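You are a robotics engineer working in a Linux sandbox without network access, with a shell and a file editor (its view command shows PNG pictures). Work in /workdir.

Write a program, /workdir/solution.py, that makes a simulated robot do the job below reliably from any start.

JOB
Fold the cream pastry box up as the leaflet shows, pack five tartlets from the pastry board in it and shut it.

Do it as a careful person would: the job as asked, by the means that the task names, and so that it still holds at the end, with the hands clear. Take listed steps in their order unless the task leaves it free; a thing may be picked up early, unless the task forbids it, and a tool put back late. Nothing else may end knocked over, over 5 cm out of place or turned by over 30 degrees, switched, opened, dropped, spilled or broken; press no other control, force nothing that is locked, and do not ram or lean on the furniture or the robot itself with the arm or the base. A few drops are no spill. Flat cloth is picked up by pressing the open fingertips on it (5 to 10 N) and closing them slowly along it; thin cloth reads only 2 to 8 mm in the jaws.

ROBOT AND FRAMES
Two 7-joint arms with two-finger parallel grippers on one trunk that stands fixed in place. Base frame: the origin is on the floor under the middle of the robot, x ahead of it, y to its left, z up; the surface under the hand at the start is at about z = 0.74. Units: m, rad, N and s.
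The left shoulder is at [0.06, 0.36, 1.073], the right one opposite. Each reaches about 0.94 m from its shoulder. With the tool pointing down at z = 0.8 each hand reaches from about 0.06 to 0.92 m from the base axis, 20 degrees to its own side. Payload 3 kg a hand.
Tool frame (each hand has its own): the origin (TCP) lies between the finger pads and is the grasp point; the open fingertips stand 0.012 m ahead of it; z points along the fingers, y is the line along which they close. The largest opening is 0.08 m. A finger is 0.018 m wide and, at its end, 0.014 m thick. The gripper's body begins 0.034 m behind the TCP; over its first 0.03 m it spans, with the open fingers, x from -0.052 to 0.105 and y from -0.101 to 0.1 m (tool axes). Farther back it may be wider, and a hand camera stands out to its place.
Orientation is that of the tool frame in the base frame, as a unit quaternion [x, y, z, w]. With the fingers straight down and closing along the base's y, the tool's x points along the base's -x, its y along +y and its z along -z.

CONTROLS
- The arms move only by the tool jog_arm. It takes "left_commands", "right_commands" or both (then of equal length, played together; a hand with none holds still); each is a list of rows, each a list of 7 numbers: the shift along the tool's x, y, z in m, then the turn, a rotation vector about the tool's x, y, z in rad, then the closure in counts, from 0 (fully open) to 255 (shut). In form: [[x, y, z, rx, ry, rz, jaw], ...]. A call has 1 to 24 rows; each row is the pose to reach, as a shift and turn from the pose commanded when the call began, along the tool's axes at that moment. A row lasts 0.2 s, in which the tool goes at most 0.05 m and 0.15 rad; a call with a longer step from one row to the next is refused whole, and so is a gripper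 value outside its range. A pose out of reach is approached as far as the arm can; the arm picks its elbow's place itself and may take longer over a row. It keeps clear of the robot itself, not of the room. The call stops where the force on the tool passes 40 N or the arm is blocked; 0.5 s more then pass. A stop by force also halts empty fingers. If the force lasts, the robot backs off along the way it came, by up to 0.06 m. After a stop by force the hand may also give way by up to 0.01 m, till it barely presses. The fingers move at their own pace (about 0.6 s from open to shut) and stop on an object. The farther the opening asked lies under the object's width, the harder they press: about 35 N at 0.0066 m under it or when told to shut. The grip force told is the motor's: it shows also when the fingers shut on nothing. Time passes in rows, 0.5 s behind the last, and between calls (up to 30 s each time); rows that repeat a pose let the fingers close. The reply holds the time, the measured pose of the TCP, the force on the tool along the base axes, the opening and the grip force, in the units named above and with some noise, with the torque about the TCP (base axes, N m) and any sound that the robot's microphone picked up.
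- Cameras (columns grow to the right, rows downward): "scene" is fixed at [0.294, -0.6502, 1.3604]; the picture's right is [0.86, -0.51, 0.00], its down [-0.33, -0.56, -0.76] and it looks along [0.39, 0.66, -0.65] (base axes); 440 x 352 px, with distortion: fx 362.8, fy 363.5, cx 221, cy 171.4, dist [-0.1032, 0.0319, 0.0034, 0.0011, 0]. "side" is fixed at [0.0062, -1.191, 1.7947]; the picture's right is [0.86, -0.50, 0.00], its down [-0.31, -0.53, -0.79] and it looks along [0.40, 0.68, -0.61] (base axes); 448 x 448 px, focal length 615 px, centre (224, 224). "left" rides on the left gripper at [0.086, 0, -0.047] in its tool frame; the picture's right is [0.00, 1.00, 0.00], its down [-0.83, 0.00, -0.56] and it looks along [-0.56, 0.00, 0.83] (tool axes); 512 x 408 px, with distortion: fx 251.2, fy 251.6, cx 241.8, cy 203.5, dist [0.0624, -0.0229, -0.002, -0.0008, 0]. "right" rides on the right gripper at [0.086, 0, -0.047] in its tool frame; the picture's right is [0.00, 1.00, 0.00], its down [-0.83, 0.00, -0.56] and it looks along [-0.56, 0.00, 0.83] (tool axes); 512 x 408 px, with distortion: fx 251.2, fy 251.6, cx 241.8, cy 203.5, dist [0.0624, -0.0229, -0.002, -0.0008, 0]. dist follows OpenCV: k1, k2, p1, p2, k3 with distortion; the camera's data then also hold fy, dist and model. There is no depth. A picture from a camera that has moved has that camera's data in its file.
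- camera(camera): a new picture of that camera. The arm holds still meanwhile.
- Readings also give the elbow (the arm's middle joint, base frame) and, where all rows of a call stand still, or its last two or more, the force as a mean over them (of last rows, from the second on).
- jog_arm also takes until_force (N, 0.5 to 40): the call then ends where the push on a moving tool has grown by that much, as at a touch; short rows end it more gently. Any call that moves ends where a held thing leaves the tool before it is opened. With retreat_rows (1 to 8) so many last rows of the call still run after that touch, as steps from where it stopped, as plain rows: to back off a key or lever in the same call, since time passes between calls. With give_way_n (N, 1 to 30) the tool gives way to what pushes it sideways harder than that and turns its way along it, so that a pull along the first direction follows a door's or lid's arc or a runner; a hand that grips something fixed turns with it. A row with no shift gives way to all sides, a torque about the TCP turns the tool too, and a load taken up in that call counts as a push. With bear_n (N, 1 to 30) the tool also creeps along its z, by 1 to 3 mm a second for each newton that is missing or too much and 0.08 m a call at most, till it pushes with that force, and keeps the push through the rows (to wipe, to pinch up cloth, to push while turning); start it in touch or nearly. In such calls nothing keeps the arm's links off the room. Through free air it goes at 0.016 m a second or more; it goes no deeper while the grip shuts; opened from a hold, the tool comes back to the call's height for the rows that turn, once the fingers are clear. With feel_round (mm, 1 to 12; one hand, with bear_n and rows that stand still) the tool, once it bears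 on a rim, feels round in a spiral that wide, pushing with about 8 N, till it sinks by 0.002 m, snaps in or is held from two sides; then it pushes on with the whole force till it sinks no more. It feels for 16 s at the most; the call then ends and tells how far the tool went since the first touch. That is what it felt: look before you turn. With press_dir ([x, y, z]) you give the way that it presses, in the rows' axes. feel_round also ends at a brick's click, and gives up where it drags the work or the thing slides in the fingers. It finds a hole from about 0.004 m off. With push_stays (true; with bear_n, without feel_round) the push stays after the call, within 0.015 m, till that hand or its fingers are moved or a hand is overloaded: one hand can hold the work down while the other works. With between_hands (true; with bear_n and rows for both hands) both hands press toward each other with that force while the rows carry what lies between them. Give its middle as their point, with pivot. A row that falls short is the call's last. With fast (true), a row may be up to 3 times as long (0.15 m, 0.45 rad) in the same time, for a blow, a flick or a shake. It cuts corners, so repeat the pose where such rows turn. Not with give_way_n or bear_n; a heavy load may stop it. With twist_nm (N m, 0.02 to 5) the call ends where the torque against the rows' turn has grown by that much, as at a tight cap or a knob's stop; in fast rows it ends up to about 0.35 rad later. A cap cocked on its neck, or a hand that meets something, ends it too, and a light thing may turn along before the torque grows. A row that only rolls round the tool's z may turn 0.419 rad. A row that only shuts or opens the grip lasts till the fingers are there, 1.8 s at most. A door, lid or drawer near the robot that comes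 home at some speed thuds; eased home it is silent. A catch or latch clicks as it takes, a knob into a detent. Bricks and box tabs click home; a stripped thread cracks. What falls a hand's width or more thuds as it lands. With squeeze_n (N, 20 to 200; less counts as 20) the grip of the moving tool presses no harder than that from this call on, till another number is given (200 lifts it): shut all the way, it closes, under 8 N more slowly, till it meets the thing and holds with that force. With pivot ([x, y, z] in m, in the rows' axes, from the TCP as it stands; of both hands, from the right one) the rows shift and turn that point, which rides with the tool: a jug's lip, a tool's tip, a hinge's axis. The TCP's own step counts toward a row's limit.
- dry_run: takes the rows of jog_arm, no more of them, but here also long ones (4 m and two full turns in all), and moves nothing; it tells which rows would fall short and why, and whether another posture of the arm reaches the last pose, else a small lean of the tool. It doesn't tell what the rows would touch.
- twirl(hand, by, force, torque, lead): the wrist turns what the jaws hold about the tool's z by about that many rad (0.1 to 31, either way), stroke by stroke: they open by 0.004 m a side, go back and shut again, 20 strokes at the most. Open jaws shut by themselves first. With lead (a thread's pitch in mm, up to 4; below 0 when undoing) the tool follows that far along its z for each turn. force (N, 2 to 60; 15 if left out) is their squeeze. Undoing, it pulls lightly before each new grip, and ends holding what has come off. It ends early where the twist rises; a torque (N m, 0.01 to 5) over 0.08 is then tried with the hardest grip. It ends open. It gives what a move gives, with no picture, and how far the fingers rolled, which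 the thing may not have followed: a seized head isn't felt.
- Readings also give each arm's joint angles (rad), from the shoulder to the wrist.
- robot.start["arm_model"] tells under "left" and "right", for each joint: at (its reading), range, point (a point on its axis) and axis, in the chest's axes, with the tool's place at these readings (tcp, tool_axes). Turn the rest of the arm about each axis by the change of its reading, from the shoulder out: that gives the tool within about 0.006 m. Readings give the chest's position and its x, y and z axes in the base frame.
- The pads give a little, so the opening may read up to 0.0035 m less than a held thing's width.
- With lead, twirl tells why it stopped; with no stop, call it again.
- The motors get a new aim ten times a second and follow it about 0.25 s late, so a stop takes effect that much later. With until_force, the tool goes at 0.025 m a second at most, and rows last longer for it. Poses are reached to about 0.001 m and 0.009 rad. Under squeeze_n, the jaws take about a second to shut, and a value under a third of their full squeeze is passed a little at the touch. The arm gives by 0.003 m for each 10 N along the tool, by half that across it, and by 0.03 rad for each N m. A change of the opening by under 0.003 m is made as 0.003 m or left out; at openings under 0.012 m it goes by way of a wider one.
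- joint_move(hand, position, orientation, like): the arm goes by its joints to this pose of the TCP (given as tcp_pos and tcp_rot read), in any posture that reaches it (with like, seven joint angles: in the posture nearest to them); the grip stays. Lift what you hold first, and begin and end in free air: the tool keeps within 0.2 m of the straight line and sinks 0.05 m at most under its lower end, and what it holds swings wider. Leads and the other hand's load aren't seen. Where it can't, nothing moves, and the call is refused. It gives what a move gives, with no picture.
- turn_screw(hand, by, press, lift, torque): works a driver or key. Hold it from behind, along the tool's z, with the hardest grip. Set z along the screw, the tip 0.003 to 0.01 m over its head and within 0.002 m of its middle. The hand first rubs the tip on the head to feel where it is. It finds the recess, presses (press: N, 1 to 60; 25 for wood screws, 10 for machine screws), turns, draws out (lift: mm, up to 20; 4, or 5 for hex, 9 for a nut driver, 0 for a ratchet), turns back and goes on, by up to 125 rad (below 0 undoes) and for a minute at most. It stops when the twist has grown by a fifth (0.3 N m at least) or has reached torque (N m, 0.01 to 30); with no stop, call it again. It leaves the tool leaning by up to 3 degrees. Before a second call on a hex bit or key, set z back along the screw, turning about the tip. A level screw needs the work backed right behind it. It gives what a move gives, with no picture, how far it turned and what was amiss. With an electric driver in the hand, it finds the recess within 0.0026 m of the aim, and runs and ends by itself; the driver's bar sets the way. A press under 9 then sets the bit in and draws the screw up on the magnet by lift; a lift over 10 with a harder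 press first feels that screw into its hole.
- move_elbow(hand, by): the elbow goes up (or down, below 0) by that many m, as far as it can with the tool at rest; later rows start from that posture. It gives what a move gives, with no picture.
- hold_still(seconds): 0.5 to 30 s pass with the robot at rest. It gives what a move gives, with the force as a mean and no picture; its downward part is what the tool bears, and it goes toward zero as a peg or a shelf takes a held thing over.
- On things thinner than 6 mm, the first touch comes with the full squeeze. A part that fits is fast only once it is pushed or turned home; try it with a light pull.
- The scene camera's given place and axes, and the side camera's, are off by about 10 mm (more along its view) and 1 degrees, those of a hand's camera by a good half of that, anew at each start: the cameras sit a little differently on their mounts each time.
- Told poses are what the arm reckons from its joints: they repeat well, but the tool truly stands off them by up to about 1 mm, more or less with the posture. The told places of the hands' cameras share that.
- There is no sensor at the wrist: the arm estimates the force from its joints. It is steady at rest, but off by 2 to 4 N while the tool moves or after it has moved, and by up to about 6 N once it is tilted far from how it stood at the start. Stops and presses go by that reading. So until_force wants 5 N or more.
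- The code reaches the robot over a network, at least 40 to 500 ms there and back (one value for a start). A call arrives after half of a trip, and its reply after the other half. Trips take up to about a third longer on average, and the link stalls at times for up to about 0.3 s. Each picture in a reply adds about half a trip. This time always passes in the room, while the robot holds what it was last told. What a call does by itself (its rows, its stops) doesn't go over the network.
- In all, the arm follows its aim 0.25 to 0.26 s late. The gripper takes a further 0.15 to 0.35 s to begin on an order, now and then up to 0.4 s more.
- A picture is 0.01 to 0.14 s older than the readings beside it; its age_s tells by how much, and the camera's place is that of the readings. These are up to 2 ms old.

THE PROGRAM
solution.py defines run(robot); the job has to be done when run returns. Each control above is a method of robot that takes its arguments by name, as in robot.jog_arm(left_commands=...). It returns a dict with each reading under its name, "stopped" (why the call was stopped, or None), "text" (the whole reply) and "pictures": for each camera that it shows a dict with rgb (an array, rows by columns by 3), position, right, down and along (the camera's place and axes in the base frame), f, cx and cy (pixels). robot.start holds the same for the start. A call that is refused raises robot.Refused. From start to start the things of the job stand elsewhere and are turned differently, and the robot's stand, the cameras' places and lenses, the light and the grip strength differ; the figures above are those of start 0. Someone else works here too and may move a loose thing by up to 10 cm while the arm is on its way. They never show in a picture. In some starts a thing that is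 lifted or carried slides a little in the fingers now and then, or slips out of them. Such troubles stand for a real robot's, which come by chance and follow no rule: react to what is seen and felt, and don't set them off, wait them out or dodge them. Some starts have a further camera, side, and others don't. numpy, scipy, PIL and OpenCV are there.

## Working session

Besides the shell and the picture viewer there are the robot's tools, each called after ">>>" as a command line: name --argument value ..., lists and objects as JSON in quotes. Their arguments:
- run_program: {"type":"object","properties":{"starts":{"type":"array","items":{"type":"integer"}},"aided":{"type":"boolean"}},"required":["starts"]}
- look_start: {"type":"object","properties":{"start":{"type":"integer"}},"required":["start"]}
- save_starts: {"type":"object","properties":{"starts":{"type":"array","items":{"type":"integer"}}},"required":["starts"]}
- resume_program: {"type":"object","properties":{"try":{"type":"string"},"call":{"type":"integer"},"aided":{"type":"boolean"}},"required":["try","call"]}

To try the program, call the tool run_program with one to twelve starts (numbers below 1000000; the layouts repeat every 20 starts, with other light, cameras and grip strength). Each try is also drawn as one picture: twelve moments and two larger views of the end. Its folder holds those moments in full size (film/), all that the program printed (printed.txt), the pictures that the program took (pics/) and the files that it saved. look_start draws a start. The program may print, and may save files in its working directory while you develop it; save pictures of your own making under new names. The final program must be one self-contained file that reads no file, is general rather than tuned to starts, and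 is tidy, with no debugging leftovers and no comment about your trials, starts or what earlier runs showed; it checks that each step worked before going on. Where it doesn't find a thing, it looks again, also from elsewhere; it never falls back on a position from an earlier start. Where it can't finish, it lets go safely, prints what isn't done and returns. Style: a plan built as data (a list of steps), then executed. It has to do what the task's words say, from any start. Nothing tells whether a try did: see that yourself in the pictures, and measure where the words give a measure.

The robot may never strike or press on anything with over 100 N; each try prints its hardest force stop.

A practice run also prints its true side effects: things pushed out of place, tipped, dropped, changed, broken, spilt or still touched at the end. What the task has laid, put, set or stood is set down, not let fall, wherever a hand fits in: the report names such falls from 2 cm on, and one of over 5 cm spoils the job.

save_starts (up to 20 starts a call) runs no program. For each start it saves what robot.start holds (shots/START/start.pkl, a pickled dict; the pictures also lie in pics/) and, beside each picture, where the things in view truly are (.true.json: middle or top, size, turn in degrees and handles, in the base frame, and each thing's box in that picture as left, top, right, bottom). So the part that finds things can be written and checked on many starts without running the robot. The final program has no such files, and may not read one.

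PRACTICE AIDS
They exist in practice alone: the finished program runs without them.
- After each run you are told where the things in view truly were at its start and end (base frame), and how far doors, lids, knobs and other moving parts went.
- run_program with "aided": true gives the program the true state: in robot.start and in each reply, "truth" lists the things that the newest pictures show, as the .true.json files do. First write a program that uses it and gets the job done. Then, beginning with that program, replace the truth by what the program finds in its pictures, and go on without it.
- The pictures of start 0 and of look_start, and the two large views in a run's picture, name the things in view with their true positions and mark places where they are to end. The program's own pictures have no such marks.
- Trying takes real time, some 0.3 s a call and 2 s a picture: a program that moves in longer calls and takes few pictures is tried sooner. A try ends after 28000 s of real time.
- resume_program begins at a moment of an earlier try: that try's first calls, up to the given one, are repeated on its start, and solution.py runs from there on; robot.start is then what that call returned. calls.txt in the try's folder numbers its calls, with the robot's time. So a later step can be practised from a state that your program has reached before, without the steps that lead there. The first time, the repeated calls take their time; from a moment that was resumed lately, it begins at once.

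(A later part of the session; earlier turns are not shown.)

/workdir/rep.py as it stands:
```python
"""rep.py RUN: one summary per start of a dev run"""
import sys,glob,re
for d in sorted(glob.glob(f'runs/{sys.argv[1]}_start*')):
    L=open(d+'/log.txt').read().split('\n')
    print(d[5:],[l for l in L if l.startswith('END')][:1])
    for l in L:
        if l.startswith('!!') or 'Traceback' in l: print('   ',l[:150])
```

>>> run_program --starts '[60,63,65,67,70,71,73,74]' --aided true

```text
start 60: the program ran to its end; ended at 895 s after 451 calls; force stops 5, the hardest at 55 N; side effects: none; picture: runs/061_start60/film.png
truly, at the start (base frame, m): cream pastry box middle [0.665, -0.058, 0.741], turned 169.0 degrees; tartlet middle [0.637, 0.191, 0.761], turned -83.0 degrees; cream pastry box inside top [0.665, -0.059, 0.743], turned 169.0 degrees; tartlet middle [0.717, 0.164, 0.761], turned -58.0 degrees; tartlet middle [0.557, 0.217, 0.761], turned -108.0 degrees; tartlet middle [0.702, 0.253, 0.761], turned -8.0 degrees; tartlet middle [0.622, 0.28, 0.761], turned -33.0 degrees; cream pastry box back wall middle [0.646, -0.154, 0.741], turned to -0.0 degrees (shut 90.0, open 0.0); cream pastry box left back ear middle [0.765, -0.176, 0.741], turned to 0.0 degrees (shut 90.0, open 0.0); cream pastry box lid middle [0.629, -0.246, 0.741], turned to 0.0 degrees (shut 90.0, open 0.0); cream pastry box left side middle [0.783, -0.081, 0.741], turned to 0.0 degrees (shut 90.0, open 0.0); cream pastry box right back ear middle [0.528, -0.131, 0.741], turned to 0.0 degrees (shut 90.0, open 0.0); cream pastry box left lid wing middle [0.736, -0.269, 0.741], turned to 0.0 degrees (shut 90.0, open 0.0); cream pastry box right side middle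 [0.546, -0.035, 0.741], turned to 0.0 degrees (shut 90.0, open 0.0); cream pastry box front wall middle [0.683, 0.039, 0.741], turned to -0.0 degrees (shut 90.0, open 0.0); cream pastry box right lid wing middle [0.52, -0.228, 0.741], turned to 0.0 degrees (shut 90.0, open 0.0)
truly, at the end (base frame, m): cream pastry box middle [0.581, -0.096, 0.741], turned 179.0 degrees; tartlet middle [0.536, -0.132, 0.752], turned 178.0 degrees; cream pastry box inside top [0.581, -0.098, 0.743], turned 179.0 degrees; tartlet middle [0.621, -0.134, 0.752], turned -136.0 degrees; tartlet middle [0.535, -0.059, 0.752], turned -138.0 degrees; tartlet middle [0.641, 0.015, 0.749], turned -104.0 degrees; tartlet middle [0.717, 0.164, 0.761], turned -58.0 degrees; cream pastry box lid flap middle [0.577, -0.358, 0.803], turned to 53.0 degrees (shut 90.0, open 0.0); cream pastry box left lid wing middle [0.669, -0.284, 0.785], turned to 91.8 degrees (shut 90.0, open 0.0); cream pastry box lid middle [0.578, -0.285, 0.766], turned to 7.5 degrees (shut 90.0, open 0.0); pastry board middle [0.65, 0.229, 0.746], turned -108.0 degrees; cream pastry box right lid wing middle [0.486, -0.281, 0.785], turned to 90.7 degrees (shut 90.0, open 0.0); cream pastry box wall top middle [0.582, -0.025, 0.789], turned to 93.6 degrees (shut 90.0, open 0.0); cream pastry box front wall middle [0.583, -0.022, 0.766], turned to 89.4 degrees (shut 90.0, open 0.0); cream pastry box back wall middle [0.58, -0.194, 0.745], turned to 7.9 degrees (shut 90.0, open 0.0); cream pastry box inner wall middle [0.582, -0.029, 0.765], turned to 85.5 degrees (shut 90.0, open 0.0)
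truly, parts that move: cream pastry box back wall turns from 90 (shut) to 0 (open) degrees: -0 at the start, -0.6 to 43.3 on the way, 7.9 at the end; cream pastry box left back ear turns from 90 (shut) to 0 (open) degrees: 0 at the start, -1.6 to 157.9 on the way, 89.2 at the end; cream pastry box lid turns from 90 (shut) to 0 (open) degrees: 0 at the start, -0.2 to 39.4 on the way, 7.5 at the end; cream pastry box left side turns from 90 (shut) to 0 (open) degrees: 0 at the start, 0 to 135.6 on the way, 90.1 at the end; cream pastry box right back ear turns from 90 (shut) to 0 (open) degrees: 0 at the start, -1.7 to 156.6 on the way, 92 at the end; cream pastry box left lid wing turns from 90 (shut) to 0 (open) degrees: 0 at the start, 0 to 155.9 on the way, 91.8 at the end; cream pastry box right side turns from 90 (shut) to 0 (open) degrees: 0 at the start, 0 to 135.6 on the way, 89.9 at the end; cream pastry box front wall turns from 90 (shut) to 0 (open) degrees: -0 at the start, -0 to 91.2 on the way, 89.4 at the end
pack tartlet 2: the tartlet is not in the fingers
pack tartlet 2: the tartlet is not in the fingers
pack tartlet 4: the tartlet is not in the box
pack tartlet 4: stopped in row 3 (left hand): the force on the tool passed its limit at 40 N (the readings are from after the stop); the commanded pose is now the measured one
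pack tartlet 4: stopped in row 3 (left hand): the force on the tool passed its limit at 40 N (the readings are from after the stop); the commanded pose is now the measured one
pack tartlet 4: stopped in row 3 (left hand): the force on the tool passed its limit at 40 N (the readings are from after the stop); the commanded pose is now the measured one
pack tartlet 4: stopped in row 2 (left hand): the force on the tool passed its limit at 55 N (the readings are from after the stop); the commanded pose is now the measured one
pack tartlet 4: stopped in row 3 (left hand): the force on the tool passed its limit at 40 N (the readings are from after the stop); the commanded pose is now the measured one
Not done: pack tartlet 4

start 63: the program ran to its end; ended at 893 s after 440 calls; force stops 1, the hardest at 94 N; side effects: none; picture: runs/061_start63/film.png
truly, at the start (base frame, m): cream pastry box middle [0.682, -0.168, 0.741], turned 178.0 degrees; tartlet middle [0.595, 0.139, 0.761], turned -10.0 degrees; cream pastry box inside top [0.682, -0.17, 0.743], turned 178.0 degrees; tartlet middle [0.679, 0.145, 0.761], turned 15.0 degrees; tartlet middle [0.727, 0.069, 0.761], turned -35.0 degrees; tartlet middle [0.56, 0.055, 0.761], turned -85.0 degrees; tartlet middle [0.644, 0.062, 0.761], turned -60.0 degrees; pastry board middle [0.64, 0.102, 0.746], turned -85.0 degrees; cream pastry box right side middle [0.561, -0.164, 0.741], turned to 0.0 degrees (shut 90.0, open 0.0); cream pastry box right front ear middle [0.565, -0.064, 0.741], turned to -0.0 degrees (shut 90.0, open 0.0); cream pastry box right back ear middle [0.558, -0.262, 0.741], turned to 0.0 degrees (shut 90.0, open 0.0); cream pastry box inner wall middle [0.687, -0.016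, 0.741], turned to 0.0 degrees (shut 90.0, open 0.0); cream pastry box wall top middle [0.686, -0.043, 0.741], turned to -0.0 degrees (shut 90.0, open 0.0); cream pastry box back wall middle [0.678, -0.266, 0.741], turned to -0.0 degrees (shut 90.0, open 0.0); cream pastry box front wall middle [0.685, -0.07, 0.741], turned to -0.0 degrees (shut 90.0, open 0.0); cream pastry box right lid wing middle [0.565, -0.359, 0.741], turned to 0.0 degrees (shut 90.0, open 0.0)
truly, at the end (base frame, m): cream pastry box middle [0.582, -0.074, 0.741], turned -177.0 degrees; tartlet middle [0.542, -0.117, 0.752], turned -75.0 degrees; cream pastry box inside top [0.582, -0.076, 0.743], turned -177.0 degrees; tartlet middle [0.627, -0.11, 0.752], turned -142.0 degrees; tartlet middle [0.539, -0.042, 0.752], turned -53.0 degrees; tartlet middle [0.623, -0.037, 0.752], turned -121.0 degrees; tartlet middle [0.583, -0.075, 0.752], turned -8.0 degrees; pastry board middle [0.64, 0.102, 0.746], turned -85.0 degrees; cream pastry box wall top middle [0.579, -0.003, 0.789], turned to 91.9 degrees (shut 90.0, open 0.0); cream pastry box front wall middle [0.579, 0.0, 0.766], turned to 89.4 degrees (shut 90.0, open 0.0); cream pastry box left front ear middle [0.646, 0.0, 0.766], turned to 89.6 degrees (shut 90.0, open 0.0); cream pastry box inner wall middle [0.579, -0.007, 0.766], turned to 87.2 degrees (shut 90.0, open 0.0); cream pastry box lid flap middle [0.579, -0.012, 0.769], turned to 86.8 degrees (shut 90.0, open 0.0); cream pastry box right front ear middle [0.512, -0.007, 0.765], turned to 89.6 degrees (shut 90.0, open 0.0); cream pastry box back wall middle [0.586, -0.149, 0.766], turned to 87.3 degrees (shut 90.0, open 0.0); cream pastry box left back ear middle [0.655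, -0.142, 0.766], turned to 89.4 degrees (shut 90.0, open 0.0)
truly, parts that move: cream pastry box right side turns from 90 (shut) to 0 (open) degrees: 0 at the start, -0.3 to 135.4 on the way, 90.1 at the end; cream pastry box right front ear turns from 90 (shut) to 0 (open) degrees: -0 at the start, -1.4 to 154.2 on the way, 89.6 at the end; cream pastry box right back ear turns from 90 (shut) to 0 (open) degrees: 0 at the start, -1.4 to 153.6 on the way, 89.4 at the end; cream pastry box inner wall turns from 90 (shut) to 0 (open) degrees: 0 at the start, 0 to 102.4 on the way, 87.2 at the end; cream pastry box wall top turns from 90 (shut) to 0 (open) degrees: -0 at the start, -0 to 97.2 on the way, 91.9 at the end; cream pastry box back wall turns from 90 (shut) to 0 (open) degrees: -0 at the start, -0.4 to 90.5 on the way, 87.3 at the end; cream pastry box front wall turns from 90 (shut) to 0 (open) degrees: -0 at the start, -0 to 91.3 on the way, 89.4 at the end; cream pastry box right lid wing turns from 90 (shut) to 0 (open) degrees: 0 at the start, 0 to 154.1 on the way, 89.8 at the end
fold the near front ear in: stopped in row 9 (right hand): the force on the tool passed its limit at 94 N (the readings are from after the stop); the commanded pose is now the measured one

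start 65: the program ran to its end; ended at 909 s after 409 calls; force stops 0; side effects: none; picture: runs/061_start65/film.png
truly, at the start (base frame, m): cream pastry box middle [0.699, -0.012, 0.741], turned -170.0 degrees; tartlet middle [0.644, 0.298, 0.761], turned 157.0 degrees; cream pastry box inside top [0.699, -0.013, 0.743], turned -170.0 degrees; tartlet middle [0.805, 0.348, 0.761], turned 107.0 degrees; tartlet middle [0.789, 0.259, 0.761], turned -178.0 degrees; tartlet middle [0.725, 0.323, 0.761], turned 132.0 degrees; tartlet middle [0.708, 0.234, 0.761], turned -153.0 degrees; cream pastry box right side middle [0.58, -0.032, 0.741], turned to 0.0 degrees (shut 90.0, open 0.0); cream pastry box right back ear middle [0.596, -0.128, 0.741], turned to 0.0 degrees (shut 90.0, open 0.0); cream pastry box right front ear middle [0.563, 0.067, 0.741], turned to -0.0 degrees (shut 90.0, open 0.0); cream pastry box back wall middle [0.715, -0.108, 0.741], turned to -0.0 degrees (shut 90.0, open 0.0); cream pastry box front wall middle [0.683, 0.085, 0.741], turned to -0.0 degrees (shut 90.0, open 0.0); cream pastry box wall top middle [0.678, 0.112, 0.741], turned to -0.0 degrees (shut 90.0, open 0.0); cream pastry box inner wall middle [0.673, 0.139, 0.741], turned to 0.0 degrees (shut 90.0, open 0.0); cream pastry box right lid wing middle [0.623, -0.222, 0.741], turned to 0.0 degrees (shut 90.0, open 0.0); cream pastry box lid middle [0.731, -0.2, 0.741], turned to 0.0 degrees (shut 90.0, open 0.0)
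truly, at the end (base frame, m): cream pastry box middle [0.62, -0.077, 0.741], turned -179.0 degrees; tartlet middle [0.577, -0.121, 0.752], turned 76.0 degrees; cream pastry box inside top [0.62, -0.079, 0.743], turned -179.0 degrees; tartlet middle [0.661, -0.12, 0.752], turned 129.0 degrees; tartlet middle [0.576, -0.048, 0.752], turned 48.0 degrees; tartlet middle [0.658, -0.047, 0.752], turned 102.0 degrees; tartlet middle [0.617, -0.085, 0.752], turned 110.0 degrees; pastry board middle [0.737, 0.285, 0.746], turned 107.0 degrees; cream pastry box wall top middle [0.619, -0.006, 0.79], turned to 90.3 degrees (shut 90.0, open 0.0); cream pastry box front wall middle [0.619, -0.003, 0.766], turned to 89.4 degrees (shut 90.0, open 0.0); cream pastry box inner wall middle [0.619, -0.01, 0.766], turned to 88.9 degrees (shut 90.0, open 0.0); cream pastry box lid flap middle [0.619, -0.014, 0.768], turned to 86.4 degrees (shut 90.0, open 0.0); cream pastry box right front ear middle [0.552, -0.007, 0.765], turned to 89.6 degrees (shut 90.0, open 0.0); cream pastry box left front ear middle [0.686, -0.005, 0.766], turned to 89.6 degrees (shut 90.0, open 0.0); cream pastry box back wall middle [0.621, -0.152, 0.766], turned to 87.4 degrees (shut 90.0, open 0.0); cream pastry box right back ear middle [0.552, -0.149, 0.765], turned to 89.5 degrees (shut 90.0, open 0.0)
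truly, parts that move: cream pastry box right side turns from 90 (shut) to 0 (open) degrees: 0 at the start, -0.8 to 135.3 on the way, 90.9 at the end; cream pastry box right back ear turns from 90 (shut) to 0 (open) degrees: 0 at the start, -1.2 to 156.6 on the way, 89.5 at the end; cream pastry box right front ear turns from 90 (shut) to 0 (open) degrees: -0 at the start, -1.2 to 152.4 on the way, 89.6 at the end; cream pastry box back wall turns from 90 (shut) to 0 (open) degrees: -0 at the start, -0.5 to 90.6 on the way, 87.4 at the end; cream pastry box front wall turns from 90 (shut) to 0 (open) degrees: -0 at the start, -0.1 to 91.1 on the way, 89.4 at the end; cream pastry box wall top turns from 90 (shut) to 0 (open) degrees: -0 at the start, -0 to 97.8 on the way, 90.3 at the end; cream pastry box inner wall turns from 90 (shut) to 0 (open) degrees: 0 at the start, 0 to 108 on the way, 88.9 at the end; cream pastry box right lid wing turns from 90 (shut) to 0 (open) degrees: 0 at the start, 0 to 153.2 on the way, 89.5 at the end

start 67: the program ran to its end; ended at 803 s after 424 calls; force stops 2, the hardest at 40 N; side effects: none; picture: runs/061_start67/film.png
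truly, at the start (base frame, m): cream pastry box middle [0.692, -0.195, 0.741], turned 140.0 degrees; tartlet middle [0.629, 0.059, 0.761], turned -74.0 degrees; cream pastry box inside top [0.691, -0.196, 0.743], turned 140.0 degrees; tartlet middle [0.57, 0.196, 0.761], turned -49.0 degrees; tartlet middle [0.559, 0.107, 0.761], turned -99.0 degrees; tartlet middle [0.49, 0.154, 0.761], turned -124.0 degrees; tartlet middle [0.639, 0.149, 0.761], turned -24.0 degrees; cream pastry box right back ear middle [0.537, -0.193, 0.741], turned to 0.0 degrees (shut 90.0, open 0.0); cream pastry box back wall middle [0.629, -0.27, 0.741], turned to -0.0 degrees (shut 90.0, open 0.0); cream pastry box right side middle [0.599, -0.118, 0.741], turned to 0.0 degrees (shut 90.0, open 0.0); cream pastry box right lid wing middle [0.483, -0.274, 0.741], turned to 0.0 degrees (shut 90.0, open 0.0); cream pastry box lid middle [0.569, -0.342, 0.741], turned to 0.0 degrees (shut 90.0, open 0.0); pastry board middle [0.582, 0.14, 0.746], turned -124.0 degrees; cream pastry box left back ear middle [0.722, -0.347, 0.741], turned to 0.0 degrees (shut 90.0, open 0.0); cream pastry box front wall middle [0.755, -0.119, 0.741], turned to -0.0 degrees (shut 90.0, open 0.0); cream pastry box right front ear middle [0.663, -0.041, 0.741], turned to -0.0 degrees (shut 90.0, open 0.0)
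truly, at the end (base frame, m): cream pastry box middle [0.585, -0.085, 0.741], turned -178.0 degrees; tartlet middle [0.545, -0.126, 0.752], turned 173.0 degrees; cream pastry box inside top [0.585, -0.086, 0.743], turned -178.0 degrees; tartlet middle [0.629, -0.124, 0.752], turned -121.0 degrees; tartlet middle [0.543, -0.052, 0.752], turned -161.0 degrees; tartlet middle [0.626, -0.05, 0.752], turned -93.0 degrees; tartlet middle [0.585, -0.087, 0.752], turned -45.0 degrees; pastry board middle [0.582, 0.14, 0.746], turned -124.0 degrees; cream pastry box wall top middle [0.583, -0.014, 0.79], turned to 90.2 degrees (shut 90.0, open 0.0); cream pastry box front wall middle [0.583, -0.01, 0.766], turned to 89.4 degrees (shut 90.0, open 0.0); cream pastry box left front ear middle [0.651, -0.012, 0.766], turned to 89.6 degrees (shut 90.0, open 0.0); cream pastry box inner wall middle [0.583, -0.017, 0.766], turned to 88.9 degrees (shut 90.0, open 0.0); cream pastry box lid flap middle [0.583, -0.022, 0.769], turned to 86.8 degrees (shut 90.0, open 0.0); cream pastry box right front ear middle [0.516, -0.016, 0.766], turned to 89.6 degrees (shut 90.0, open 0.0); cream pastry box back wall middle [0.588, -0.16, 0.766], turned to 87.3 degrees (shut 90.0, open 0.0); cream pastry box left back ear middle [0.657, -0.153, 0.766], turned to 89.4 degrees (shut 90.0, open 0.0)
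truly, parts that move: cream pastry box right back ear turns from 90 (shut) to 0 (open) degrees: 0 at the start, -1.1 to 153.4 on the way, 89.4 at the end; cream pastry box back wall turns from 90 (shut) to 0 (open) degrees: -0 at the start, -0.7 to 90.5 on the way, 87.3 at the end; cream pastry box right side turns from 90 (shut) to 0 (open) degrees: 0 at the start, 0 to 135.1 on the way, 89.7 at the end; cream pastry box right lid wing turns from 90 (shut) to 0 (open) degrees: 0 at the start, 0 to 151.4 on the way, 88.2 at the end; cream pastry box lid turns from 90 (shut) to 0 (open) degrees: 0 at the start, -0.2 to 92.8 on the way, 92.8 at the end; cream pastry box left back ear turns from 90 (shut) to 0 (open) degrees: 0 at the start, -2 to 154 on the way, 89.4 at the end; cream pastry box front wall turns from 90 (shut) to 0 (open) degrees: -0 at the start, -0 to 91.3 on the way, 89.4 at the end; cream pastry box right front ear turns from 90 (shut) to 0 (open) degrees: -0 at the start, -1.1 to 152.6 on the way, 89.6 at the end
set the blank in its place: stopped in row 3 (right hand): the force on the tool passed its limit at 40 N (the readings are from after the stop); the commanded pose is now the measured one
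raise the far side: stopped in row 8 (left hand): the force on the tool passed its limit at 40 N (the readings are from after the stop); the commanded pose is now the measured one

start 70: the program ran to its end; ended at 900 s after 400 calls; force stops 0; side effects: none; picture: runs/061_start70/film.png
truly, at the start (base frame, m): cream pastry box middle [0.695, -0.199, 0.741], turned 164.0 degrees; tartlet middle [0.703, 0.296, 0.761], turned 176.0 degrees; cream pastry box inside top [0.694, -0.2, 0.743], turned 164.0 degrees; tartlet middle [0.773, 0.165, 0.761], turned -84.0 degrees; tartlet middle [0.78, 0.248, 0.761], turned -109.0 degrees; tartlet middle [0.697, 0.213, 0.761], turned -159.0 degrees; tartlet middle [0.69, 0.129, 0.761], turned -134.0 degrees; cream pastry box right side middle [0.579, -0.165, 0.741], turned to 0.0 degrees (shut 90.0, open 0.0); cream pastry box back wall middle [0.667, -0.293, 0.741], turned to -0.0 degrees (shut 90.0, open 0.0); cream pastry box front wall middle [0.723, -0.104, 0.741], turned to -0.0 degrees (shut 90.0, open 0.0); cream pastry box right back ear middle [0.552, -0.259, 0.741], turned to 0.0 degrees (shut 90.0, open 0.0); cream pastry box right front ear middle [0.607, -0.069, 0.741], turned to -0.0 degrees (shut 90.0, open 0.0); cream pastry box wall top middle [0.73, -0.078, 0.741], turned to -0.0 degrees (shut 90.0, open 0.0); cream pastry box left side middle [0.811, -0.233, 0.741], turned to 0.0 degrees (shut 90.0, open 0.0); cream pastry box inner wall middle [0.738, -0.052, 0.741], turned to -0.0 degrees (shut 90.0, open 0.0); pastry board middle [0.736, 0.21, 0.746], turned 176.0 degrees
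truly, at the end (base frame, m): cream pastry box middle [0.622, -0.083, 0.741], turned 180.0 degrees; tartlet middle [0.58, -0.122, 0.752], turned 122.0 degrees; cream pastry box inside top [0.622, -0.085, 0.743], turned 180.0 degrees; tartlet middle [0.664, -0.122, 0.752], turned 154.0 degrees; tartlet middle [0.58, -0.05, 0.752], turned 155.0 degrees; tartlet middle [0.664, -0.05, 0.752], turned -161.0 degrees; tartlet middle [0.623, -0.086, 0.752], turned -69.0 degrees; pastry board middle [0.736, 0.21, 0.746], turned 176.0 degrees; cream pastry box wall top middle [0.622, -0.012, 0.79], turned to 89.9 degrees (shut 90.0, open 0.0); cream pastry box front wall middle [0.622, -0.008, 0.766], turned to 89.4 degrees (shut 90.0, open 0.0); cream pastry box inner wall middle [0.622, -0.016, 0.766], turned to 89.3 degrees (shut 90.0, open 0.0); cream pastry box right front ear middle [0.555, -0.011, 0.765], turned to 89.6 degrees (shut 90.0, open 0.0); cream pastry box lid flap middle [0.622, -0.02, 0.769], turned to 86.8 degrees (shut 90.0, open 0.0); cream pastry box left front ear middle [0.69, -0.012, 0.766], turned to 89.6 degrees (shut 90.0, open 0.0); cream pastry box back wall middle [0.621, -0.158, 0.766], turned to 87.4 degrees (shut 90.0, open 0.0); cream pastry box left back ear middle [0.691, -0.154, 0.766], turned to 89.4 degrees (shut 90.0, open 0.0)
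truly, parts that move: cream pastry box right side turns from 90 (shut) to 0 (open) degrees: 0 at the start, -1.6 to 135.7 on the way, 91.2 at the end; cream pastry box back wall turns from 90 (shut) to 0 (open) degrees: -0 at the start, -0.5 to 90.5 on the way, 87.4 at the end; cream pastry box front wall turns from 90 (shut) to 0 (open) degrees: -0 at the start, -0 to 91.3 on the way, 89.4 at the end; cream pastry box right back ear turns from 90 (shut) to 0 (open) degrees: 0 at the start, -1.8 to 157.1 on the way, 89.5 at the end; cream pastry box right front ear turns from 90 (shut) to 0 (open) degrees: -0 at the start, -1.7 to 152.2 on the way, 89.6 at the end; cream pastry box wall top turns from 90 (shut) to 0 (open) degrees: -0 at the start, -0 to 97.5 on the way, 89.9 at the end; cream pastry box left side turns from 90 (shut) to 0 (open) degrees: 0 at the start, 0 to 135.7 on the way, 89.2 at the end; cream pastry box inner wall turns from 90 (shut) to 0 (open) degrees: -0 at the start, -0 to 109.8 on the way, 89.3 at the end

start 71: the program ran to its end; ended at 892 s after 402 calls; force stops 0; side effects: none; picture: runs/061_start71/film.png
truly, at the start (base frame, m): cream pastry box middle [0.693, -0.293, 0.741], turned -163.0 degrees; tartlet middle [0.698, 0.109, 0.761], turned -128.0 degrees; cream pastry box inside top [0.694, -0.294, 0.743], turned -163.0 degrees; tartlet middle [0.777, 0.153, 0.761], turned -78.0 degrees; tartlet middle [0.696, 0.193, 0.761], turned -153.0 degrees; tartlet middle [0.775, 0.237, 0.761], turned -103.0 degrees; tartlet middle [0.694, 0.276, 0.761], turned -178.0 degrees; cream pastry box front wall middle [0.665, -0.199, 0.741], turned to -0.0 degrees (shut 90.0, open 0.0); cream pastry box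 wall top middle [0.657, -0.172, 0.741], turned to -0.0 degrees (shut 90.0, open 0.0); cream pastry box inner wall middle [0.649, -0.147, 0.741], turned to 0.0 degrees (shut 90.0, open 0.0); cream pastry box right front ear middle [0.549, -0.232, 0.741], turned to -0.0 degrees (shut 90.0, open 0.0); cream pastry box left front ear middle [0.78, -0.162, 0.741], turned to -0.0 degrees (shut 90.0, open 0.0); cream pastry box right side middle [0.578, -0.328, 0.741], turned to 0.0 degrees (shut 90.0, open 0.0); cream pastry box left side middle [0.809, -0.258, 0.741], turned to 0.0 degrees (shut 90.0, open 0.0); cream pastry box back wall middle [0.722, -0.387, 0.741], turned to -0.0 degrees (shut 90.0, open 0.0); cream pastry box right back ear middle [0.606, -0.421, 0.741], turned to 0.0 degrees (shut 90.0, open 0.0)
truly, at the end (base frame, m): cream pastry box middle [0.62, -0.077, 0.741], turned -179.0 degrees; tartlet middle [0.578, -0.118, 0.752], turned 129.0 degrees; cream pastry box inside top [0.62, -0.078, 0.743], turned -179.0 degrees; tartlet middle [0.661, -0.118, 0.752], turned 132.0 degrees; tartlet middle [0.576, -0.046, 0.752], turned 164.0 degrees; tartlet middle [0.659, -0.045, 0.752], turned -152.0 degrees; tartlet middle [0.62, -0.082, 0.752], turned -61.0 degrees; pastry board middle [0.736, 0.194, 0.746], turned -178.0 degrees; cream pastry box wall top middle [0.619, -0.006, 0.789], turned to 92.5 degrees (shut 90.0, open 0.0); cream pastry box front wall middle [0.619, -0.002, 0.766], turned to 89.4 degrees (shut 90.0, open 0.0); cream pastry box inner wall middle [0.619, -0.01, 0.766], turned to 86.6 degrees (shut 90.0, open 0.0); cream pastry box lid flap middle [0.619, -0.014, 0.77], turned to 86.9 degrees (shut 90.0, open 0.0); cream pastry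 box right front ear middle [0.552, -0.007, 0.765], turned to 89.6 degrees (shut 90.0, open 0.0); cream pastry box left front ear middle [0.687, -0.005, 0.766], turned to 89.6 degrees (shut 90.0, open 0.0); cream pastry box back wall middle [0.621, -0.152, 0.766], turned to 87.3 degrees (shut 90.0, open 0.0); cream pastry box right back ear middle [0.552, -0.148, 0.765], turned to 89.5 degrees (shut 90.0, open 0.0)
truly, parts that move: cream pastry box front wall turns from 90 (shut) to 0 (open) degrees: -0 at the start, -0 to 91.2 on the way, 89.4 at the end; cream pastry box wall top turns from 90 (shut) to 0 (open) degrees: -0 at the start, -0 to 97.5 on the way, 92.5 at the end; cream pastry box inner wall turns from 90 (shut) to 0 (open) degrees: 0 at the start, 0 to 109.9 on the way, 86.6 at the end; cream pastry box right front ear turns from 90 (shut) to 0 (open) degrees: -0 at the start, -0.5 to 152.3 on the way, 89.6 at the end; cream pastry box left front ear turns from 90 (shut) to 0 (open) degrees: -0 at the start, -1.6 to 150.8 on the way, 89.6 at the end; cream pastry box right side turns from 90 (shut) to 0 (open) degrees: 0 at the start, -1.3 to 134.5 on the way, 90.9 at the end; cream pastry box left side turns from 90 (shut) to 0 (open) degrees: 0 at the start, 0 to 135.6 on the way, 89.5 at the end; cream pastry box back wall turns from 90 (shut) to 0 (open) degrees: -0 at the start, -0.8 to 90.5 on the way, 87.3 at the end

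start 73: the program ran to its end; ended at 978 s after 419 calls; force stops 0; side effects: none; picture: runs/061_start73/film.png
truly, at the start (base frame, m): cream pastry box middle [0.631, -0.102, 0.741], turned 162.0 degrees; tartlet middle [0.669, 0.257, 0.761], turned 97.0 degrees; cream pastry box inside top [0.631, -0.104, 0.743], turned 162.0 degrees; tartlet middle [0.749, 0.231, 0.761], turned 72.0 degrees; tartlet middle [0.589, 0.283, 0.761], turned 122.0 degrees; tartlet middle [0.605, 0.194, 0.761], turned 172.0 degrees; tartlet middle [0.685, 0.168, 0.761], turned 147.0 degrees; cream pastry box right back ear middle [0.486, -0.157, 0.741], turned to 0.0 degrees (shut 90.0, open 0.0); cream pastry box right side middle [0.517, -0.064, 0.741], turned to 0.0 degrees (shut 90.0, open 0.0); cream pastry box back wall middle [0.601, -0.195, 0.741], turned to -0.0 degrees (shut 90.0, open 0.0); pastry board middle [0.657, 0.219, 0.746], turned 72.0 degrees; cream pastry box right lid wing middle [0.466, -0.252, 0.741], turned to 0.0 degrees (shut 90.0, open 0.0); cream pastry box lid middle [0.571, -0.284, 0.741], turned to -0.0 degrees (shut 90.0, open 0.0); cream pastry box right front ear middle [0.548, 0.031, 0.741], turned to -0.0 degrees (shut 90.0, open 0.0); cream pastry box front wall middle [0.662, -0.009, 0.741], turned to -0.0 degrees (shut 90.0, open 0.0); cream pastry box wall top middle [0.67, 0.017, 0.741], turned to -0.0 degrees (shut 90.0, open 0.0)
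truly, at the end (base frame, m): cream pastry box middle [0.581, -0.075, 0.741], turned -179.0 degrees; tartlet middle [0.539, -0.118, 0.752], turned 42.0 degrees; cream pastry box inside top [0.581, -0.076, 0.743], turned -179.0 degrees; tartlet middle [0.623, -0.116, 0.752], turned 101.0 degrees; tartlet middle [0.537, -0.045, 0.752], turned 17.0 degrees; tartlet middle [0.622, -0.042, 0.752], turned 74.0 degrees; tartlet middle [0.582, -0.078, 0.752], turned 85.0 degrees; pastry board middle [0.653, 0.208, 0.746], turned 72.0 degrees; cream pastry box wall top middle [0.579, -0.003, 0.79], turned to 89.6 degrees (shut 90.0, open 0.0); cream pastry box front wall middle [0.579, 0.0, 0.766], turned to 89.4 degrees (shut 90.0, open 0.0); cream pastry box left front ear middle [0.647, -0.002, 0.766], turned to 89.6 degrees (shut 90.0, open 0.0); cream pastry box inner wall middle [0.579, -0.007, 0.766], turned to 89.6 degrees (shut 90.0, open 0.0); cream pastry box lid flap middle [0.579, -0.012, 0.77], turned to 87.1 degrees (shut 90.0, open 0.0); cream pastry box right front ear middle [0.512, -0.005, 0.766], turned to 89.6 degrees (shut 90.0, open 0.0); cream pastry box back wall middle [0.582, -0.15, 0.766], turned to 87.3 degrees (shut 90.0, open 0.0); cream pastry box left back ear middle [0.652, -0.144, 0.766], turned to 89.4 degrees (shut 90.0, open 0.0)
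truly, parts that move: cream pastry box right back ear turns from 90 (shut) to 0 (open) degrees: 0 at the start, -1.3 to 154.5 on the way, 89.4 at the end; cream pastry box right side turns from 90 (shut) to 0 (open) degrees: 0 at the start, -0.4 to 135.3 on the way, 89.8 at the end; cream pastry box back wall turns from 90 (shut) to 0 (open) degrees: -0 at the start, -0.8 to 90.5 on the way, 87.3 at the end; cream pastry box right lid wing turns from 90 (shut) to 0 (open) degrees: 0 at the start, 0 to 150.8 on the way, 88.1 at the end; cream pastry box lid turns from 90 (shut) to 0 (open) degrees: -0 at the start, -0.2 to 92.5 on the way, 92.5 at the end; cream pastry box right front ear turns from 90 (shut) to 0 (open) degrees: -0 at the start, -1.3 to 152.3 on the way, 89.6 at the end; cream pastry box front wall turns from 90 (shut) to 0 (open) degrees: -0 at the start, -0 to 91.3 on the way, 89.4 at the end; cream pastry box wall top turns from 90 (shut) to 0 (open) degrees: -0 at the start, -0 to 96.7 on the way, 89.6 at the end
pack tartlet 4: the tartlet is not in the fingers

start 74: the program ran to its end; ended at 768 s after 399 calls; force stops 0; side effects: none; picture: runs/061_start74/film.png
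truly, at the start (base frame, m): cream pastry box middle [0.679, -0.044, 0.741], turned 176.0 degrees; tartlet middle [0.591, 0.275, 0.761], turned 111.0 degrees; cream pastry box inside top [0.679, -0.046, 0.743], turned 176.0 degrees; tartlet middle [0.63, 0.356, 0.761], turned 61.0 degrees; tartlet middle [0.541, 0.343, 0.761], turned 136.0 degrees; tartlet middle [0.581, 0.424, 0.761], turned 86.0 degrees; tartlet middle [0.68, 0.289, 0.761], turned 36.0 degrees; pastry board middle [0.598, 0.333, 0.746], turned 36.0 degrees; cream pastry box right back ear middle [0.551, -0.133, 0.741], turned to 0.0 degrees (shut 90.0, open 0.0); cream pastry box right side middle [0.558, -0.035, 0.741], turned to 0.0 degrees (shut 90.0, open 0.0); cream pastry box back wall middle [0.671, -0.142, 0.741], turned to -0.0 degrees (shut 90.0, open 0.0); cream pastry box right lid wing middle [0.554, -0.23, 0.741], turned to 0.0 degrees (shut 90.0, open 0.0); cream pastry box lid middle [0.664, -0.235, 0.741], turned to 0.0 degrees (shut 90.0, open 0.0); cream pastry box right front ear middle [0.566, 0.065, 0.741], turned to -0.0 degrees (shut 90.0, open 0.0); cream pastry box front wall middle [0.686, 0.054, 0.741], turned to -0.0 degrees (shut 90.0, open 0.0); cream pastry box left back ear middle [0.792, -0.151, 0.741], turned to 0.0 degrees (shut 90.0, open 0.0)
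truly, at the end (base frame, m): cream pastry box middle [0.569, -0.067, 0.741], turned -180.0 degrees; tartlet middle [0.527, -0.108, 0.752], turned 48.0 degrees; cream pastry box inside top [0.569, -0.068, 0.743], turned -180.0 degrees; tartlet middle [0.614, -0.099, 0.752], turned -11.0 degrees; tartlet middle [0.528, -0.028, 0.752], turned 31.0 degrees; tartlet middle [0.614, -0.027, 0.752], turned -29.0 degrees; tartlet middle [0.57, -0.061, 0.752], turned 43.0 degrees; pastry board middle [0.598, 0.333, 0.746], turned 36.0 degrees; cream pastry box wall top middle [0.569, 0.004, 0.79], turned to 89.2 degrees (shut 90.0, open 0.0); cream pastry box lid flap middle [0.569, -0.004, 0.782], turned to 90.0 degrees (shut 90.0, open 0.0); cream pastry box front wall middle [0.569, 0.008, 0.766], turned to 89.4 degrees (shut 90.0, open 0.0); cream pastry box left front ear middle [0.637, 0.004, 0.766], turned to 89.6 degrees (shut 90.0, open 0.0); cream pastry box inner wall middle [0.569, 0.001, 0.766], turned to 90.2 degrees (shut 90.0, open 0.0); cream pastry box right front ear middle [0.502, 0.004, 0.766], turned to 89.6 degrees (shut 90.0, open 0.0); cream pastry box lid middle [0.569, -0.074, 0.795], turned to 88.1 degrees (shut 90.0, open 0.0); cream pastry box back wall middle [0.569, -0.142, 0.766], turned to 86.9 degrees (shut 90.0, open 0.0)
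truly, parts that move: cream pastry box right back ear turns from 90 (shut) to 0 (open) degrees: 0 at the start, -1.8 to 153.8 on the way, 89.4 at the end; cream pastry box right side turns from 90 (shut) to 0 (open) degrees: 0 at the start, -0.1 to 135.7 on the way, 89.8 at the end; cream pastry box back wall turns from 90 (shut) to 0 (open) degrees: -0 at the start, -0.5 to 90.5 on the way, 86.9 at the end; cream pastry box right lid wing turns from 90 (shut) to 0 (open) degrees: 0 at the start, 0 to 149.8 on the way, 87.8 at the end; cream pastry box lid turns from 90 (shut) to 0 (open) degrees: 0 at the start, -0.2 to 88.8 on the way, 88.1 at the end; cream pastry box right front ear turns from 90 (shut) to 0 (open) degrees: -0 at the start, -1.7 to 151.8 on the way, 89.6 at the end; cream pastry box front wall turns from 90 (shut) to 0 (open) degrees: -0 at the start, -0 to 91.3 on the way, 89.4 at the end; cream pastry box left back ear turns from 90 (shut) to 0 (open) degrees: 0 at the start, -2 to 157.8 on the way, 89.3 at the end
shut the lid: the flap rests at 50 degrees
```

```bash
cd /workdir
grep -B8 -A3 "94 N" runs/061_start63/log.txt | head -14 | cut -c1-260; echo; awk '/== 21/{p=1}p' runs/061_start74/log.txt | grep "tartlets in \[\[\|look\|==\|F\[\|!!" | cut -c1-170 | head -60
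```

```text
-- 10 ok attempts=1 FBE=90
== 11 fold the near front ear in (after call 139)
#140 285s hold:3 r |
#141 286s hold:4 r e[-0.4  0.3  6.5] F[ 5  0 18] |
  look d=(-1.2 1.1 0.1) s=0.94/290
#143 289s fold_ear:23 l |
#144 294s fold_ear:24 l |(542 -197 182) NS=85 NFE=141
#145 296s fold_ear:25 still |
#146 298s fold_ear:26 l e[ -2.7 -18.9  -1.2] |(470 -217 215) stops so far: 1, the hardest at 94 N stopped in row 9 (right hand): the force on the tool passed its limit at 94 N (the readings are from after the stop); the commanded pose is now the measured one
!! fold the near front ear in: stopped in row 9 (right hand): the force on the tool passed its limit at 94 N (the readings are from after the stop); the commanded pose is now the measured one
#147 300s let_go:2 still |(470 -216 215) stops so far: 1, the hardest at 94 N
#148 302s let_go:11 l r F[-1 -2  5] | stops so far: 1, the hardest at 94 N
#149 303s let_go:11 l r |(469 -216 215) stops so far: 1, the hardest at 94 N
#150 306s let_go:11 l r | stops so far: 1, the hardest at 94 N

== 21 pack tartlet 1 (after call 263)
  look d=(-0.7 1.5 -0.7) s=0.90/278 flap=35/47
  look d=(-0.7 0.6 -0.4) s=0.61/188 flap=35/47 NW=95/88 FW=97/89
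  look d=(-1.2 0.4 -0.8) s=0.89/279 flap=32/47 FW=97/89
  tartlets in [[42, 42]] out 0 of 5 err [ 0 -1  1]
== 22 pack tartlet 2 (after call 281)
  tartlets in [[45, 35]] out 4 of 5 err [-3  6  1] [-2 -1  1] [-1  0  1] [ 0 -1  1] [ 2 -2  1]
  look d=(-2.9 -8.7 -0.4) s=0.60/183 NBE=77/86 FBE=78/88 flap=32/47 FW=97/89
  look d=(-0.8 0.4 -0.6) s=0.88/253 flap=32/47 FW=97/89
  tartlets in [[42, 42], [-44, 33]] out 0 of 5 err [ 0 -1  1] [ 0 -2  1]
== 23 pack tartlet 3 (after call 297)
  tartlets in [[45, 35], [-41, 25]] out 3 of 5 err [-3  6  1] [-3  5  1] [-2  0  1] [-1  1  1] [ 0 -1  1]
  look d=(-0.6 -6.6 0.1) s=0.60/207 NBE=80/86 flap=32/47 FW=97/89
  look d=(-1.0 0.3 -0.5) s=0.88/252 NBE=81/86 flap=32/47 FW=97/89
  tartlets in [[42, 42], [-43, 34], [41, -35]] out 0 of 5 err [ 0 -1  1] [ 0 -3  1] [ 1 -4  1]
== 24 pack tartlet 4 (after call 313)
  tartlets in [[45, 34], [-40, 25]] out 2 of 5 err [-3  7  1] [-4  5  1] [-1 -1  1] [ 0 -2  1]
  look d=(-2.3 -7.2 -0.5) s=0.61/211 NBE=80/86 FBE=82/88 flap=32/47 NW=93/88 FW=97/89
  look d=(-1.0 0.7 -0.5) s=0.87/249 flap=32/47 NW=93/88 FW=97/89
  tartlets in [[42, 42], [-43, 33], [42, -36], [-45, -36]] out 0 of 5 err [ 0 -2  1] [ 0 -2  1] [ 1 -3  1] [ 2 -5  1]
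== 25 pack tartlet 5 (after call 330)
  tartlets in [[45, 37], [-40, 25]] out 1 of 5 err [-3  3  1] [-3  5  1] [-2 -1  1]
  look d=(-1.0 -7.1 0.0) s=0.58/199 NBE=81/86 flap=32/47 NW=93/88 FW=96/89
  look d=(-1.6 0.7 -0.2) s=0.87/253 flap=32/47 FW=96/89
  tartlets in [[42, 42], [-42, 33], [-46, -36], [42, -34], [0, -3]] out 0 of 5 err [ 1 -2  1] [ 0 -2  1] [ 3 -4  1] [ 2 -6  1] [ 1 -2  1]
== 26 shut the lid (after call 346)
#348 670s bring_lid_over:11 l e[-1.4  0.3  6.2] F[ 2  0 11] |
  look d=(0.9 -2.0 -2.5) s=0.56/101 lid=65/58 flap=32/47 FW=96/89
#363 703s tuck_flap:7 l e[-0.5 -1.8  0.1] F[-1 -4 -4] g79.8/0.6 |(569 -67 180) BW=84 lid=68 flap=94
#366 706s tuck_flap:11 l F[ 1 -5 -2] r g79.8/0.6 |(569 -71 180) lid=75 flap=96
#367 707s tuck_flap:11 l F[ 1 -4 -2] r g80.2/1.6 | BW=86 lid=77
#368 708s tuck_flap:11 l F[ 1 -5 -2] r e[1.2 1.1 0. ] g79.8/1.2 |
#369 709s tuck_flap:11 l F[ 1 -6 -2] r F[1 4 3] g80.2/1.5 | lid=80
#370 710s tuck_flap:11 l F[ 0 -5 -2] r F[1 5 1] g80.2/2.2 | lid=82 flap=92
#372 713s press_lid:2 r F[ 1 -1  5] | lid=84
#373 714s press_lid:2 r F[-1 -2  5] | lid=86
#374 714s press_lid:2 r F[-1  1  6] |(569 -68 180) lid=88 flap=90
#375 715s press_lid:2 r e[0.4 0.3 3.1] F[ 1 -1  9] g79.8/0.6 |
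#376 716s press_lid:2 r e[0.3 0.4 4.5] F[ 3  2 12] |
  look d=(-0.6 1.2 -0.2) s=0.84/310 NBE=81/89 BW=84/87 lid=90/88 flap=50/90 NW=81/88 FW=96/88
!! shut the lid: the flap rests at 50 degrees
  look d=(-0.7 1.2 -0.3) s=0.83/345 NBE=81/89 BW=87/87 lid=89/88 flap=46/90 NW=81/88 FW=96/88
#391 745s press_lid:2 r e[0.3 0.6 3.2] F[4 1 8] |
#392 746s press_lid:2 r e[0.2 0.3 4.8] F[ 3  1 12] |
  look d=(-0.7 0.7 -0.6) s=0.87/352 NBE=81/89 BW=88/87 lid=86/88 flap=65/90 NW=78/88 FW=96/88
```

```bash
cd /workdir && for f in runs/05[6-9]_*/log.txt runs/06*/log.txt; do grep -B2 "^#.*passed its limit" $f | grep -v "^--" | sed 's/stops so far: [0-9]*, the hardest at [0-9]* N//; s/the force on the tool passed its limit//; s/(the readings.*//' | cut -c1-150 | sed "s|^|$(echo $f | cut -d/ -f2 | sed 's/_start/:/') |"; done | grep -v "058:49\|061:60" | head -50
```

```text
056:26 #449 879s bring_lid_over:16 r F[-1  5  0] |
056:26 #450 883s bring_lid_over:17 r |
056:26 #451 885s bring_lid_over:20 r e[-5.2 21.3 19.1] F[-1  5  2] |(586 -109 172) lid=62  stopped in row 11 (right hand):  at 49 N 
056:26 #461 904s bring_lid_over:16 r | 
056:26 #462 908s bring_lid_over:17 r | 
056:26 #463 910s bring_lid_over:20 r e[-4.4 21.6 21.8] F[-2  1  6] |(590 -105 173) lid=63  stopped in row 11 (right hand):  at 47 N 
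056:26 #473 929s bring_lid_over:16 r | 
056:26 #474 933s bring_lid_over:17 r | 
056:26 #475 935s bring_lid_over:20 r e[-4.2 21.8 22. ] F[0 4 4] |(594 -101 174) lid=63  stopped in row 11 (right hand):  at 48 N 
058:42 #58 104s raise_side:7 r |(539 -176 183)
058:42 #59 107s seat:4 r e[ 3.9 -0.2 -0.2] F[12  1  2] |
058:42 #60 108s raise_side:15 r e[ 31.4  -0.3 -35. ] |(543 -174 184) NS=4  stopped in row 3 (left hand):  at 40 N 
058:56 #84 138s crack:3 r |(538 -182 179)
058:56 #85 140s seat:4 r e[-4.3 -0.2  3.1] F[-9  0  2] |
058:56 #86 141s crack:5 r e[ -9.4  -0.3 -18.8] |(537 -182 179)  stopped in row 2 (left hand):  at 40 N 
058:68 #33 63s hold:3 r |
058:68 #34 64s hold:4 r e[ 0.1 -0.3  3.8] F[ 3  0 13] |
058:68 #35 66s drag:3 r e[24.8 16.6  4.1] |(510 -181 182)  stopped in row 9 (right hand):  at 40 N 
061:63 #144 294s fold_ear:24 l |(542 -197 182) NS=85 NFE=141
061:63 #145 296s fold_ear:25 still |
061:63 #146 298s fold_ear:26 l e[ -2.7 -18.9  -1.2] |(470 -217 215)  stopped in row 9 (right hand):  at 94 N 
061:67 #66 115s hold:3 r |
061:67 #67 116s hold:4 r e[-0.5 -0.   4.2] F[ 3 -1 10] |
061:67 #68 117s drag:3 r e[2.9 7.5 4.5] |(528 -205 184)  stopped in row 3 (right hand):  at 40 N 
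061:67   look d=(0.2 0.3 0.0) s=0.99/194 NS=35/39
061:67 #92 159s crack:3 r e[ 0.6 -1.3  0.9] |(528 -207 184) 
061:67 #93 161s seat:4 r e[-4.5  0.5  3.3] |(527 -207 184)  stopped in row 8 (left hand):  at 40 N 
```

```bash
cd /workdir && ls runs/061_start63 runs/061_start63/film; sed -n 144,148p runs/061_start63/calls.txt | cut -c1-300; cat runs/061_start63/printed.txt | head
```

```text
runs/061_start63:
calls.txt
film
film.png
joints.txt
log.txt
looks.txt
pics
printed.txt
solution.py
state.txt
views.txt

runs/061_start63/film:
00_0s.png
01_38s.png
02_61s.png
03_101s.png
04_149s.png
05_216s.png
06_272s.png
07_378s.png
08_528s.png
09_687s.png
10_764s.png
11_893s.png
144 293.6 s jog_arm
145 295.8 s hold_still
146 298.4 s jog_arm
147 300.2 s hold_still
148 301.5 s jog_arm
fold the near front ear in: stopped in row 9 (right hand): the force on the tool passed its limit at 94 N (the readings are from after the stop); the commanded pose is now the measured one
```

```bash
cd /workdir && awk '/== 21/{p=1}p' runs/061_start60/log.txt | grep -v "let_go\|count_packed\|look d\|reach_tartlet:3" | sed 's/stops so far: [0-9]*, the hardest at [0-9]* N//; s/the force on the tool passed its limit//; s/(the readings.*//; s/; the commanded.*//' | cut -c1-150 | head -88
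```

```text
== 21 pack tartlet 1 (after call 278)
  tartlets in [] out 0 of 5 err
  tartlets in [] out 5 of 5 err [1 1 0] [-1 -2  0] [ 1 -1  0] [1 1 0] [-1  0  0]
#283 606s reach_tartlet:17 l |
  tartlets in [] out 4 of 5 err [0 0 0] [-2  2  0] [-1  0  0] [0 0 0]
#285 608s reach_tartlet:17 l e[ 0.7  0.9 -1.3] |
  tartlets in [] out 2 of 5 err [0 1 0] [-6  2  0]
#287 609s fetch_tartlet:3 l |
#288 610s fetch_tartlet:4 l g42.3/4.7 | stopped in row 3 (left hand): the held thing left the tool
#289 612s fetch_tartlet:4 l g42.3/4.5 |
#290 614s fetch_tartlet:6 l g42.3/3.7 |
#291 618s fetch_tartlet:8 l g42.3/5.0 |
#292 620s pack:15 l g42.3/4.4 |
#294 623s pack:20 l g42.3/4.0 |
#295 626s pack:22 l |
  tartlets in [[43, 40]] out 0 of 5 err [-1  0  0]
-- 21 ok attempts=1 
== 22 pack tartlet 2 (after call 297)
  tartlets in [[42, 36]] out 4 of 5 err [0 5 0] [ 1 -1  0] [-1 -1  0] [1 0 0] [-1  0  0]
#300 635s reach_tartlet:17 l |
  tartlets in [] out 3 of 5 err [-2  1  0] [-1  0  0] [-1  1  0]
#302 637s reach_tartlet:17 l |
  tartlets in [] out 2 of 5 err [0 0 0] [-4  2  0]
#304 638s fetch_tartlet:3 l |
#305 640s fetch_tartlet:4 l g39.5/12.6 | stopped in row 2 (left hand): the held thing left the tool
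#306 642s fetch_tartlet:4 l g42.3/19.4 |
#307 644s fetch_tartlet:6 l |
!! pack tartlet 2: the tartlet is not in the fingers
  tartlets in [[44, 40]] out 0 of 5 err [-1  0  0]
  tartlets in [[45, 39]] out 4 of 5 err [-2  1  0] [ 1 -2  0] [-1 -2  0] [-1 -1  0] [ 1 -2  0]
#316 663s reach_tartlet:17 l |
  tartlets in [] out 4 of 5 err [-2  0  0] [-2  2  0] [-1  0  0] [2 1 0]
#318 665s reach_tartlet:17 l |
  tartlets in [] out 1 of 5 err [0 0 0]
#320 667s fetch_tartlet:3 l |
#321 668s fetch_tartlet:4 l g38.8/11.1 | stopped in row 4 (left hand): the held thing left the tool
#322 671s fetch_tartlet:4 l g44.4/1.2 |
#323 672s fetch_tartlet:6 l g44.1/1.4 |
#324 675s fetch_tartlet:8 l |
!! pack tartlet 2: the tartlet is not in the fingers
  tartlets in [[44, 40]] out 0 of 5 err [-1  0  0]
  tartlets in [[44, 36]] out 4 of 5 err [-1  4  0] [-1  1  0] [2 0 0] [-1  1  0] [1 2 0]
#333 692s reach_tartlet:17 l |
  tartlets in [] out 4 of 5 err [-2  1  0] [-4  0  0] [-1  1  0] [2 1 0]
#335 694s reach_tartlet:17 l |
  tartlets in [] out 2 of 5 err [0 0 0] [4 5 0]
#337 696s fetch_tartlet:3 l |
#338 697s fetch_tartlet:4 l g43.0/3.6 | stopped in row 3 (left hand): the held thing left the tool
#339 699s fetch_tartlet:4 l g42.7/3.1 |
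#340 700s fetch_tartlet:6 l g42.7/3.4 |
#341 704s fetch_tartlet:8 l g42.7/3.0 |
#342 706s pack:15 l g42.7/2.7 |
#344 709s pack:20 l g42.7/3.3 |
#345 712s pack:22 l |
  tartlets in [[-43, 42], [44, 40]] out 0 of 5 err [0 1 0] [-1  1  0]
-- 22 ok attempts=3 
== 23 pack tartlet 3 (after call 347)
  tartlets in [[42, 36], [-43, 39]] out 3 of 5 err [0 4 0] [1 3 0] [-1 -1  0] [-1  0  0] [ 1 -2  0]
#350 720s reach_tartlet:17 l |
  tartlets in [] out 3 of 5 err [-1  0  0] [-2  0  0] [-1  0  0]
#352 722s reach_tartlet:17 l |
  tartlets in [] out 2 of 5 err [-1 -2  0] [3 1 0]
#354 724s fetch_tartlet:3 l |
#355 726s fetch_tartlet:4 l g39.2/12.5 | stopped in row 4 (left hand): the held thing left the tool
#356 727s fetch_tartlet:4 l g44.1/1.2 |
#357 728s fetch_tartlet:6 l g44.1/1.6 |
#358 732s fetch_tartlet:8 l g44.1/1.3 |
#359 733s pack:15 l g44.1/1.9 |
#361 736s pack:20 l g44.1/1.2 |
#362 739s pack:22 l |
  tartlets in [[44, 40], [-42, 42], [42, -33]] out 0 of 5 err [-1  0  0] [0 1 0] [1 0 0]
-- 23 ok attempts=1 
== 24 pack tartlet 4 (after call 364)
  tartlets in [[43, 36], [-42, 38]] out 2 of 5 err [0 5 0] [0 5 0] [-1 -1  0] [-1  1  0]
#367 748s reach_tartlet:17 l |
  tartlets in [] out 2 of 5 err [-2  0  0] [-1  1  0]
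#369 750s reach_tartlet:17 l |
  tartlets in [] out 1 of 5 err [-1  1  0]
#371 752s fetch_tartlet:3 l |
#372 753s fetch_tartlet:4 l g42.3/4.8 | stopped in row 2 (left hand): the held thing left the tool
#373 755s fetch_tartlet:4 l g44.4/1.3 |
#374 757s fetch_tartlet:6 l g42.7/2.4 |
#375 761s fetch_tartlet:8 l g42.7/2.4 |
#376 763s pack:15 l g42.7/2.5 |(586 -140 172)
#378 767s pack:20 l e[-0.3  0.2  2.5] g42.7/3.0 |(575 -198 159)
#379 770s pack:22 l |(574 -198 159)
  tartlets in [[46, 37], [-42, 39], [46, -36]] out 1 of 5 err [-2  2  0] [1 0 0] [0 1 0] [-1  1  0]
!! pack tartlet 4: the tartlet is not in the box
```

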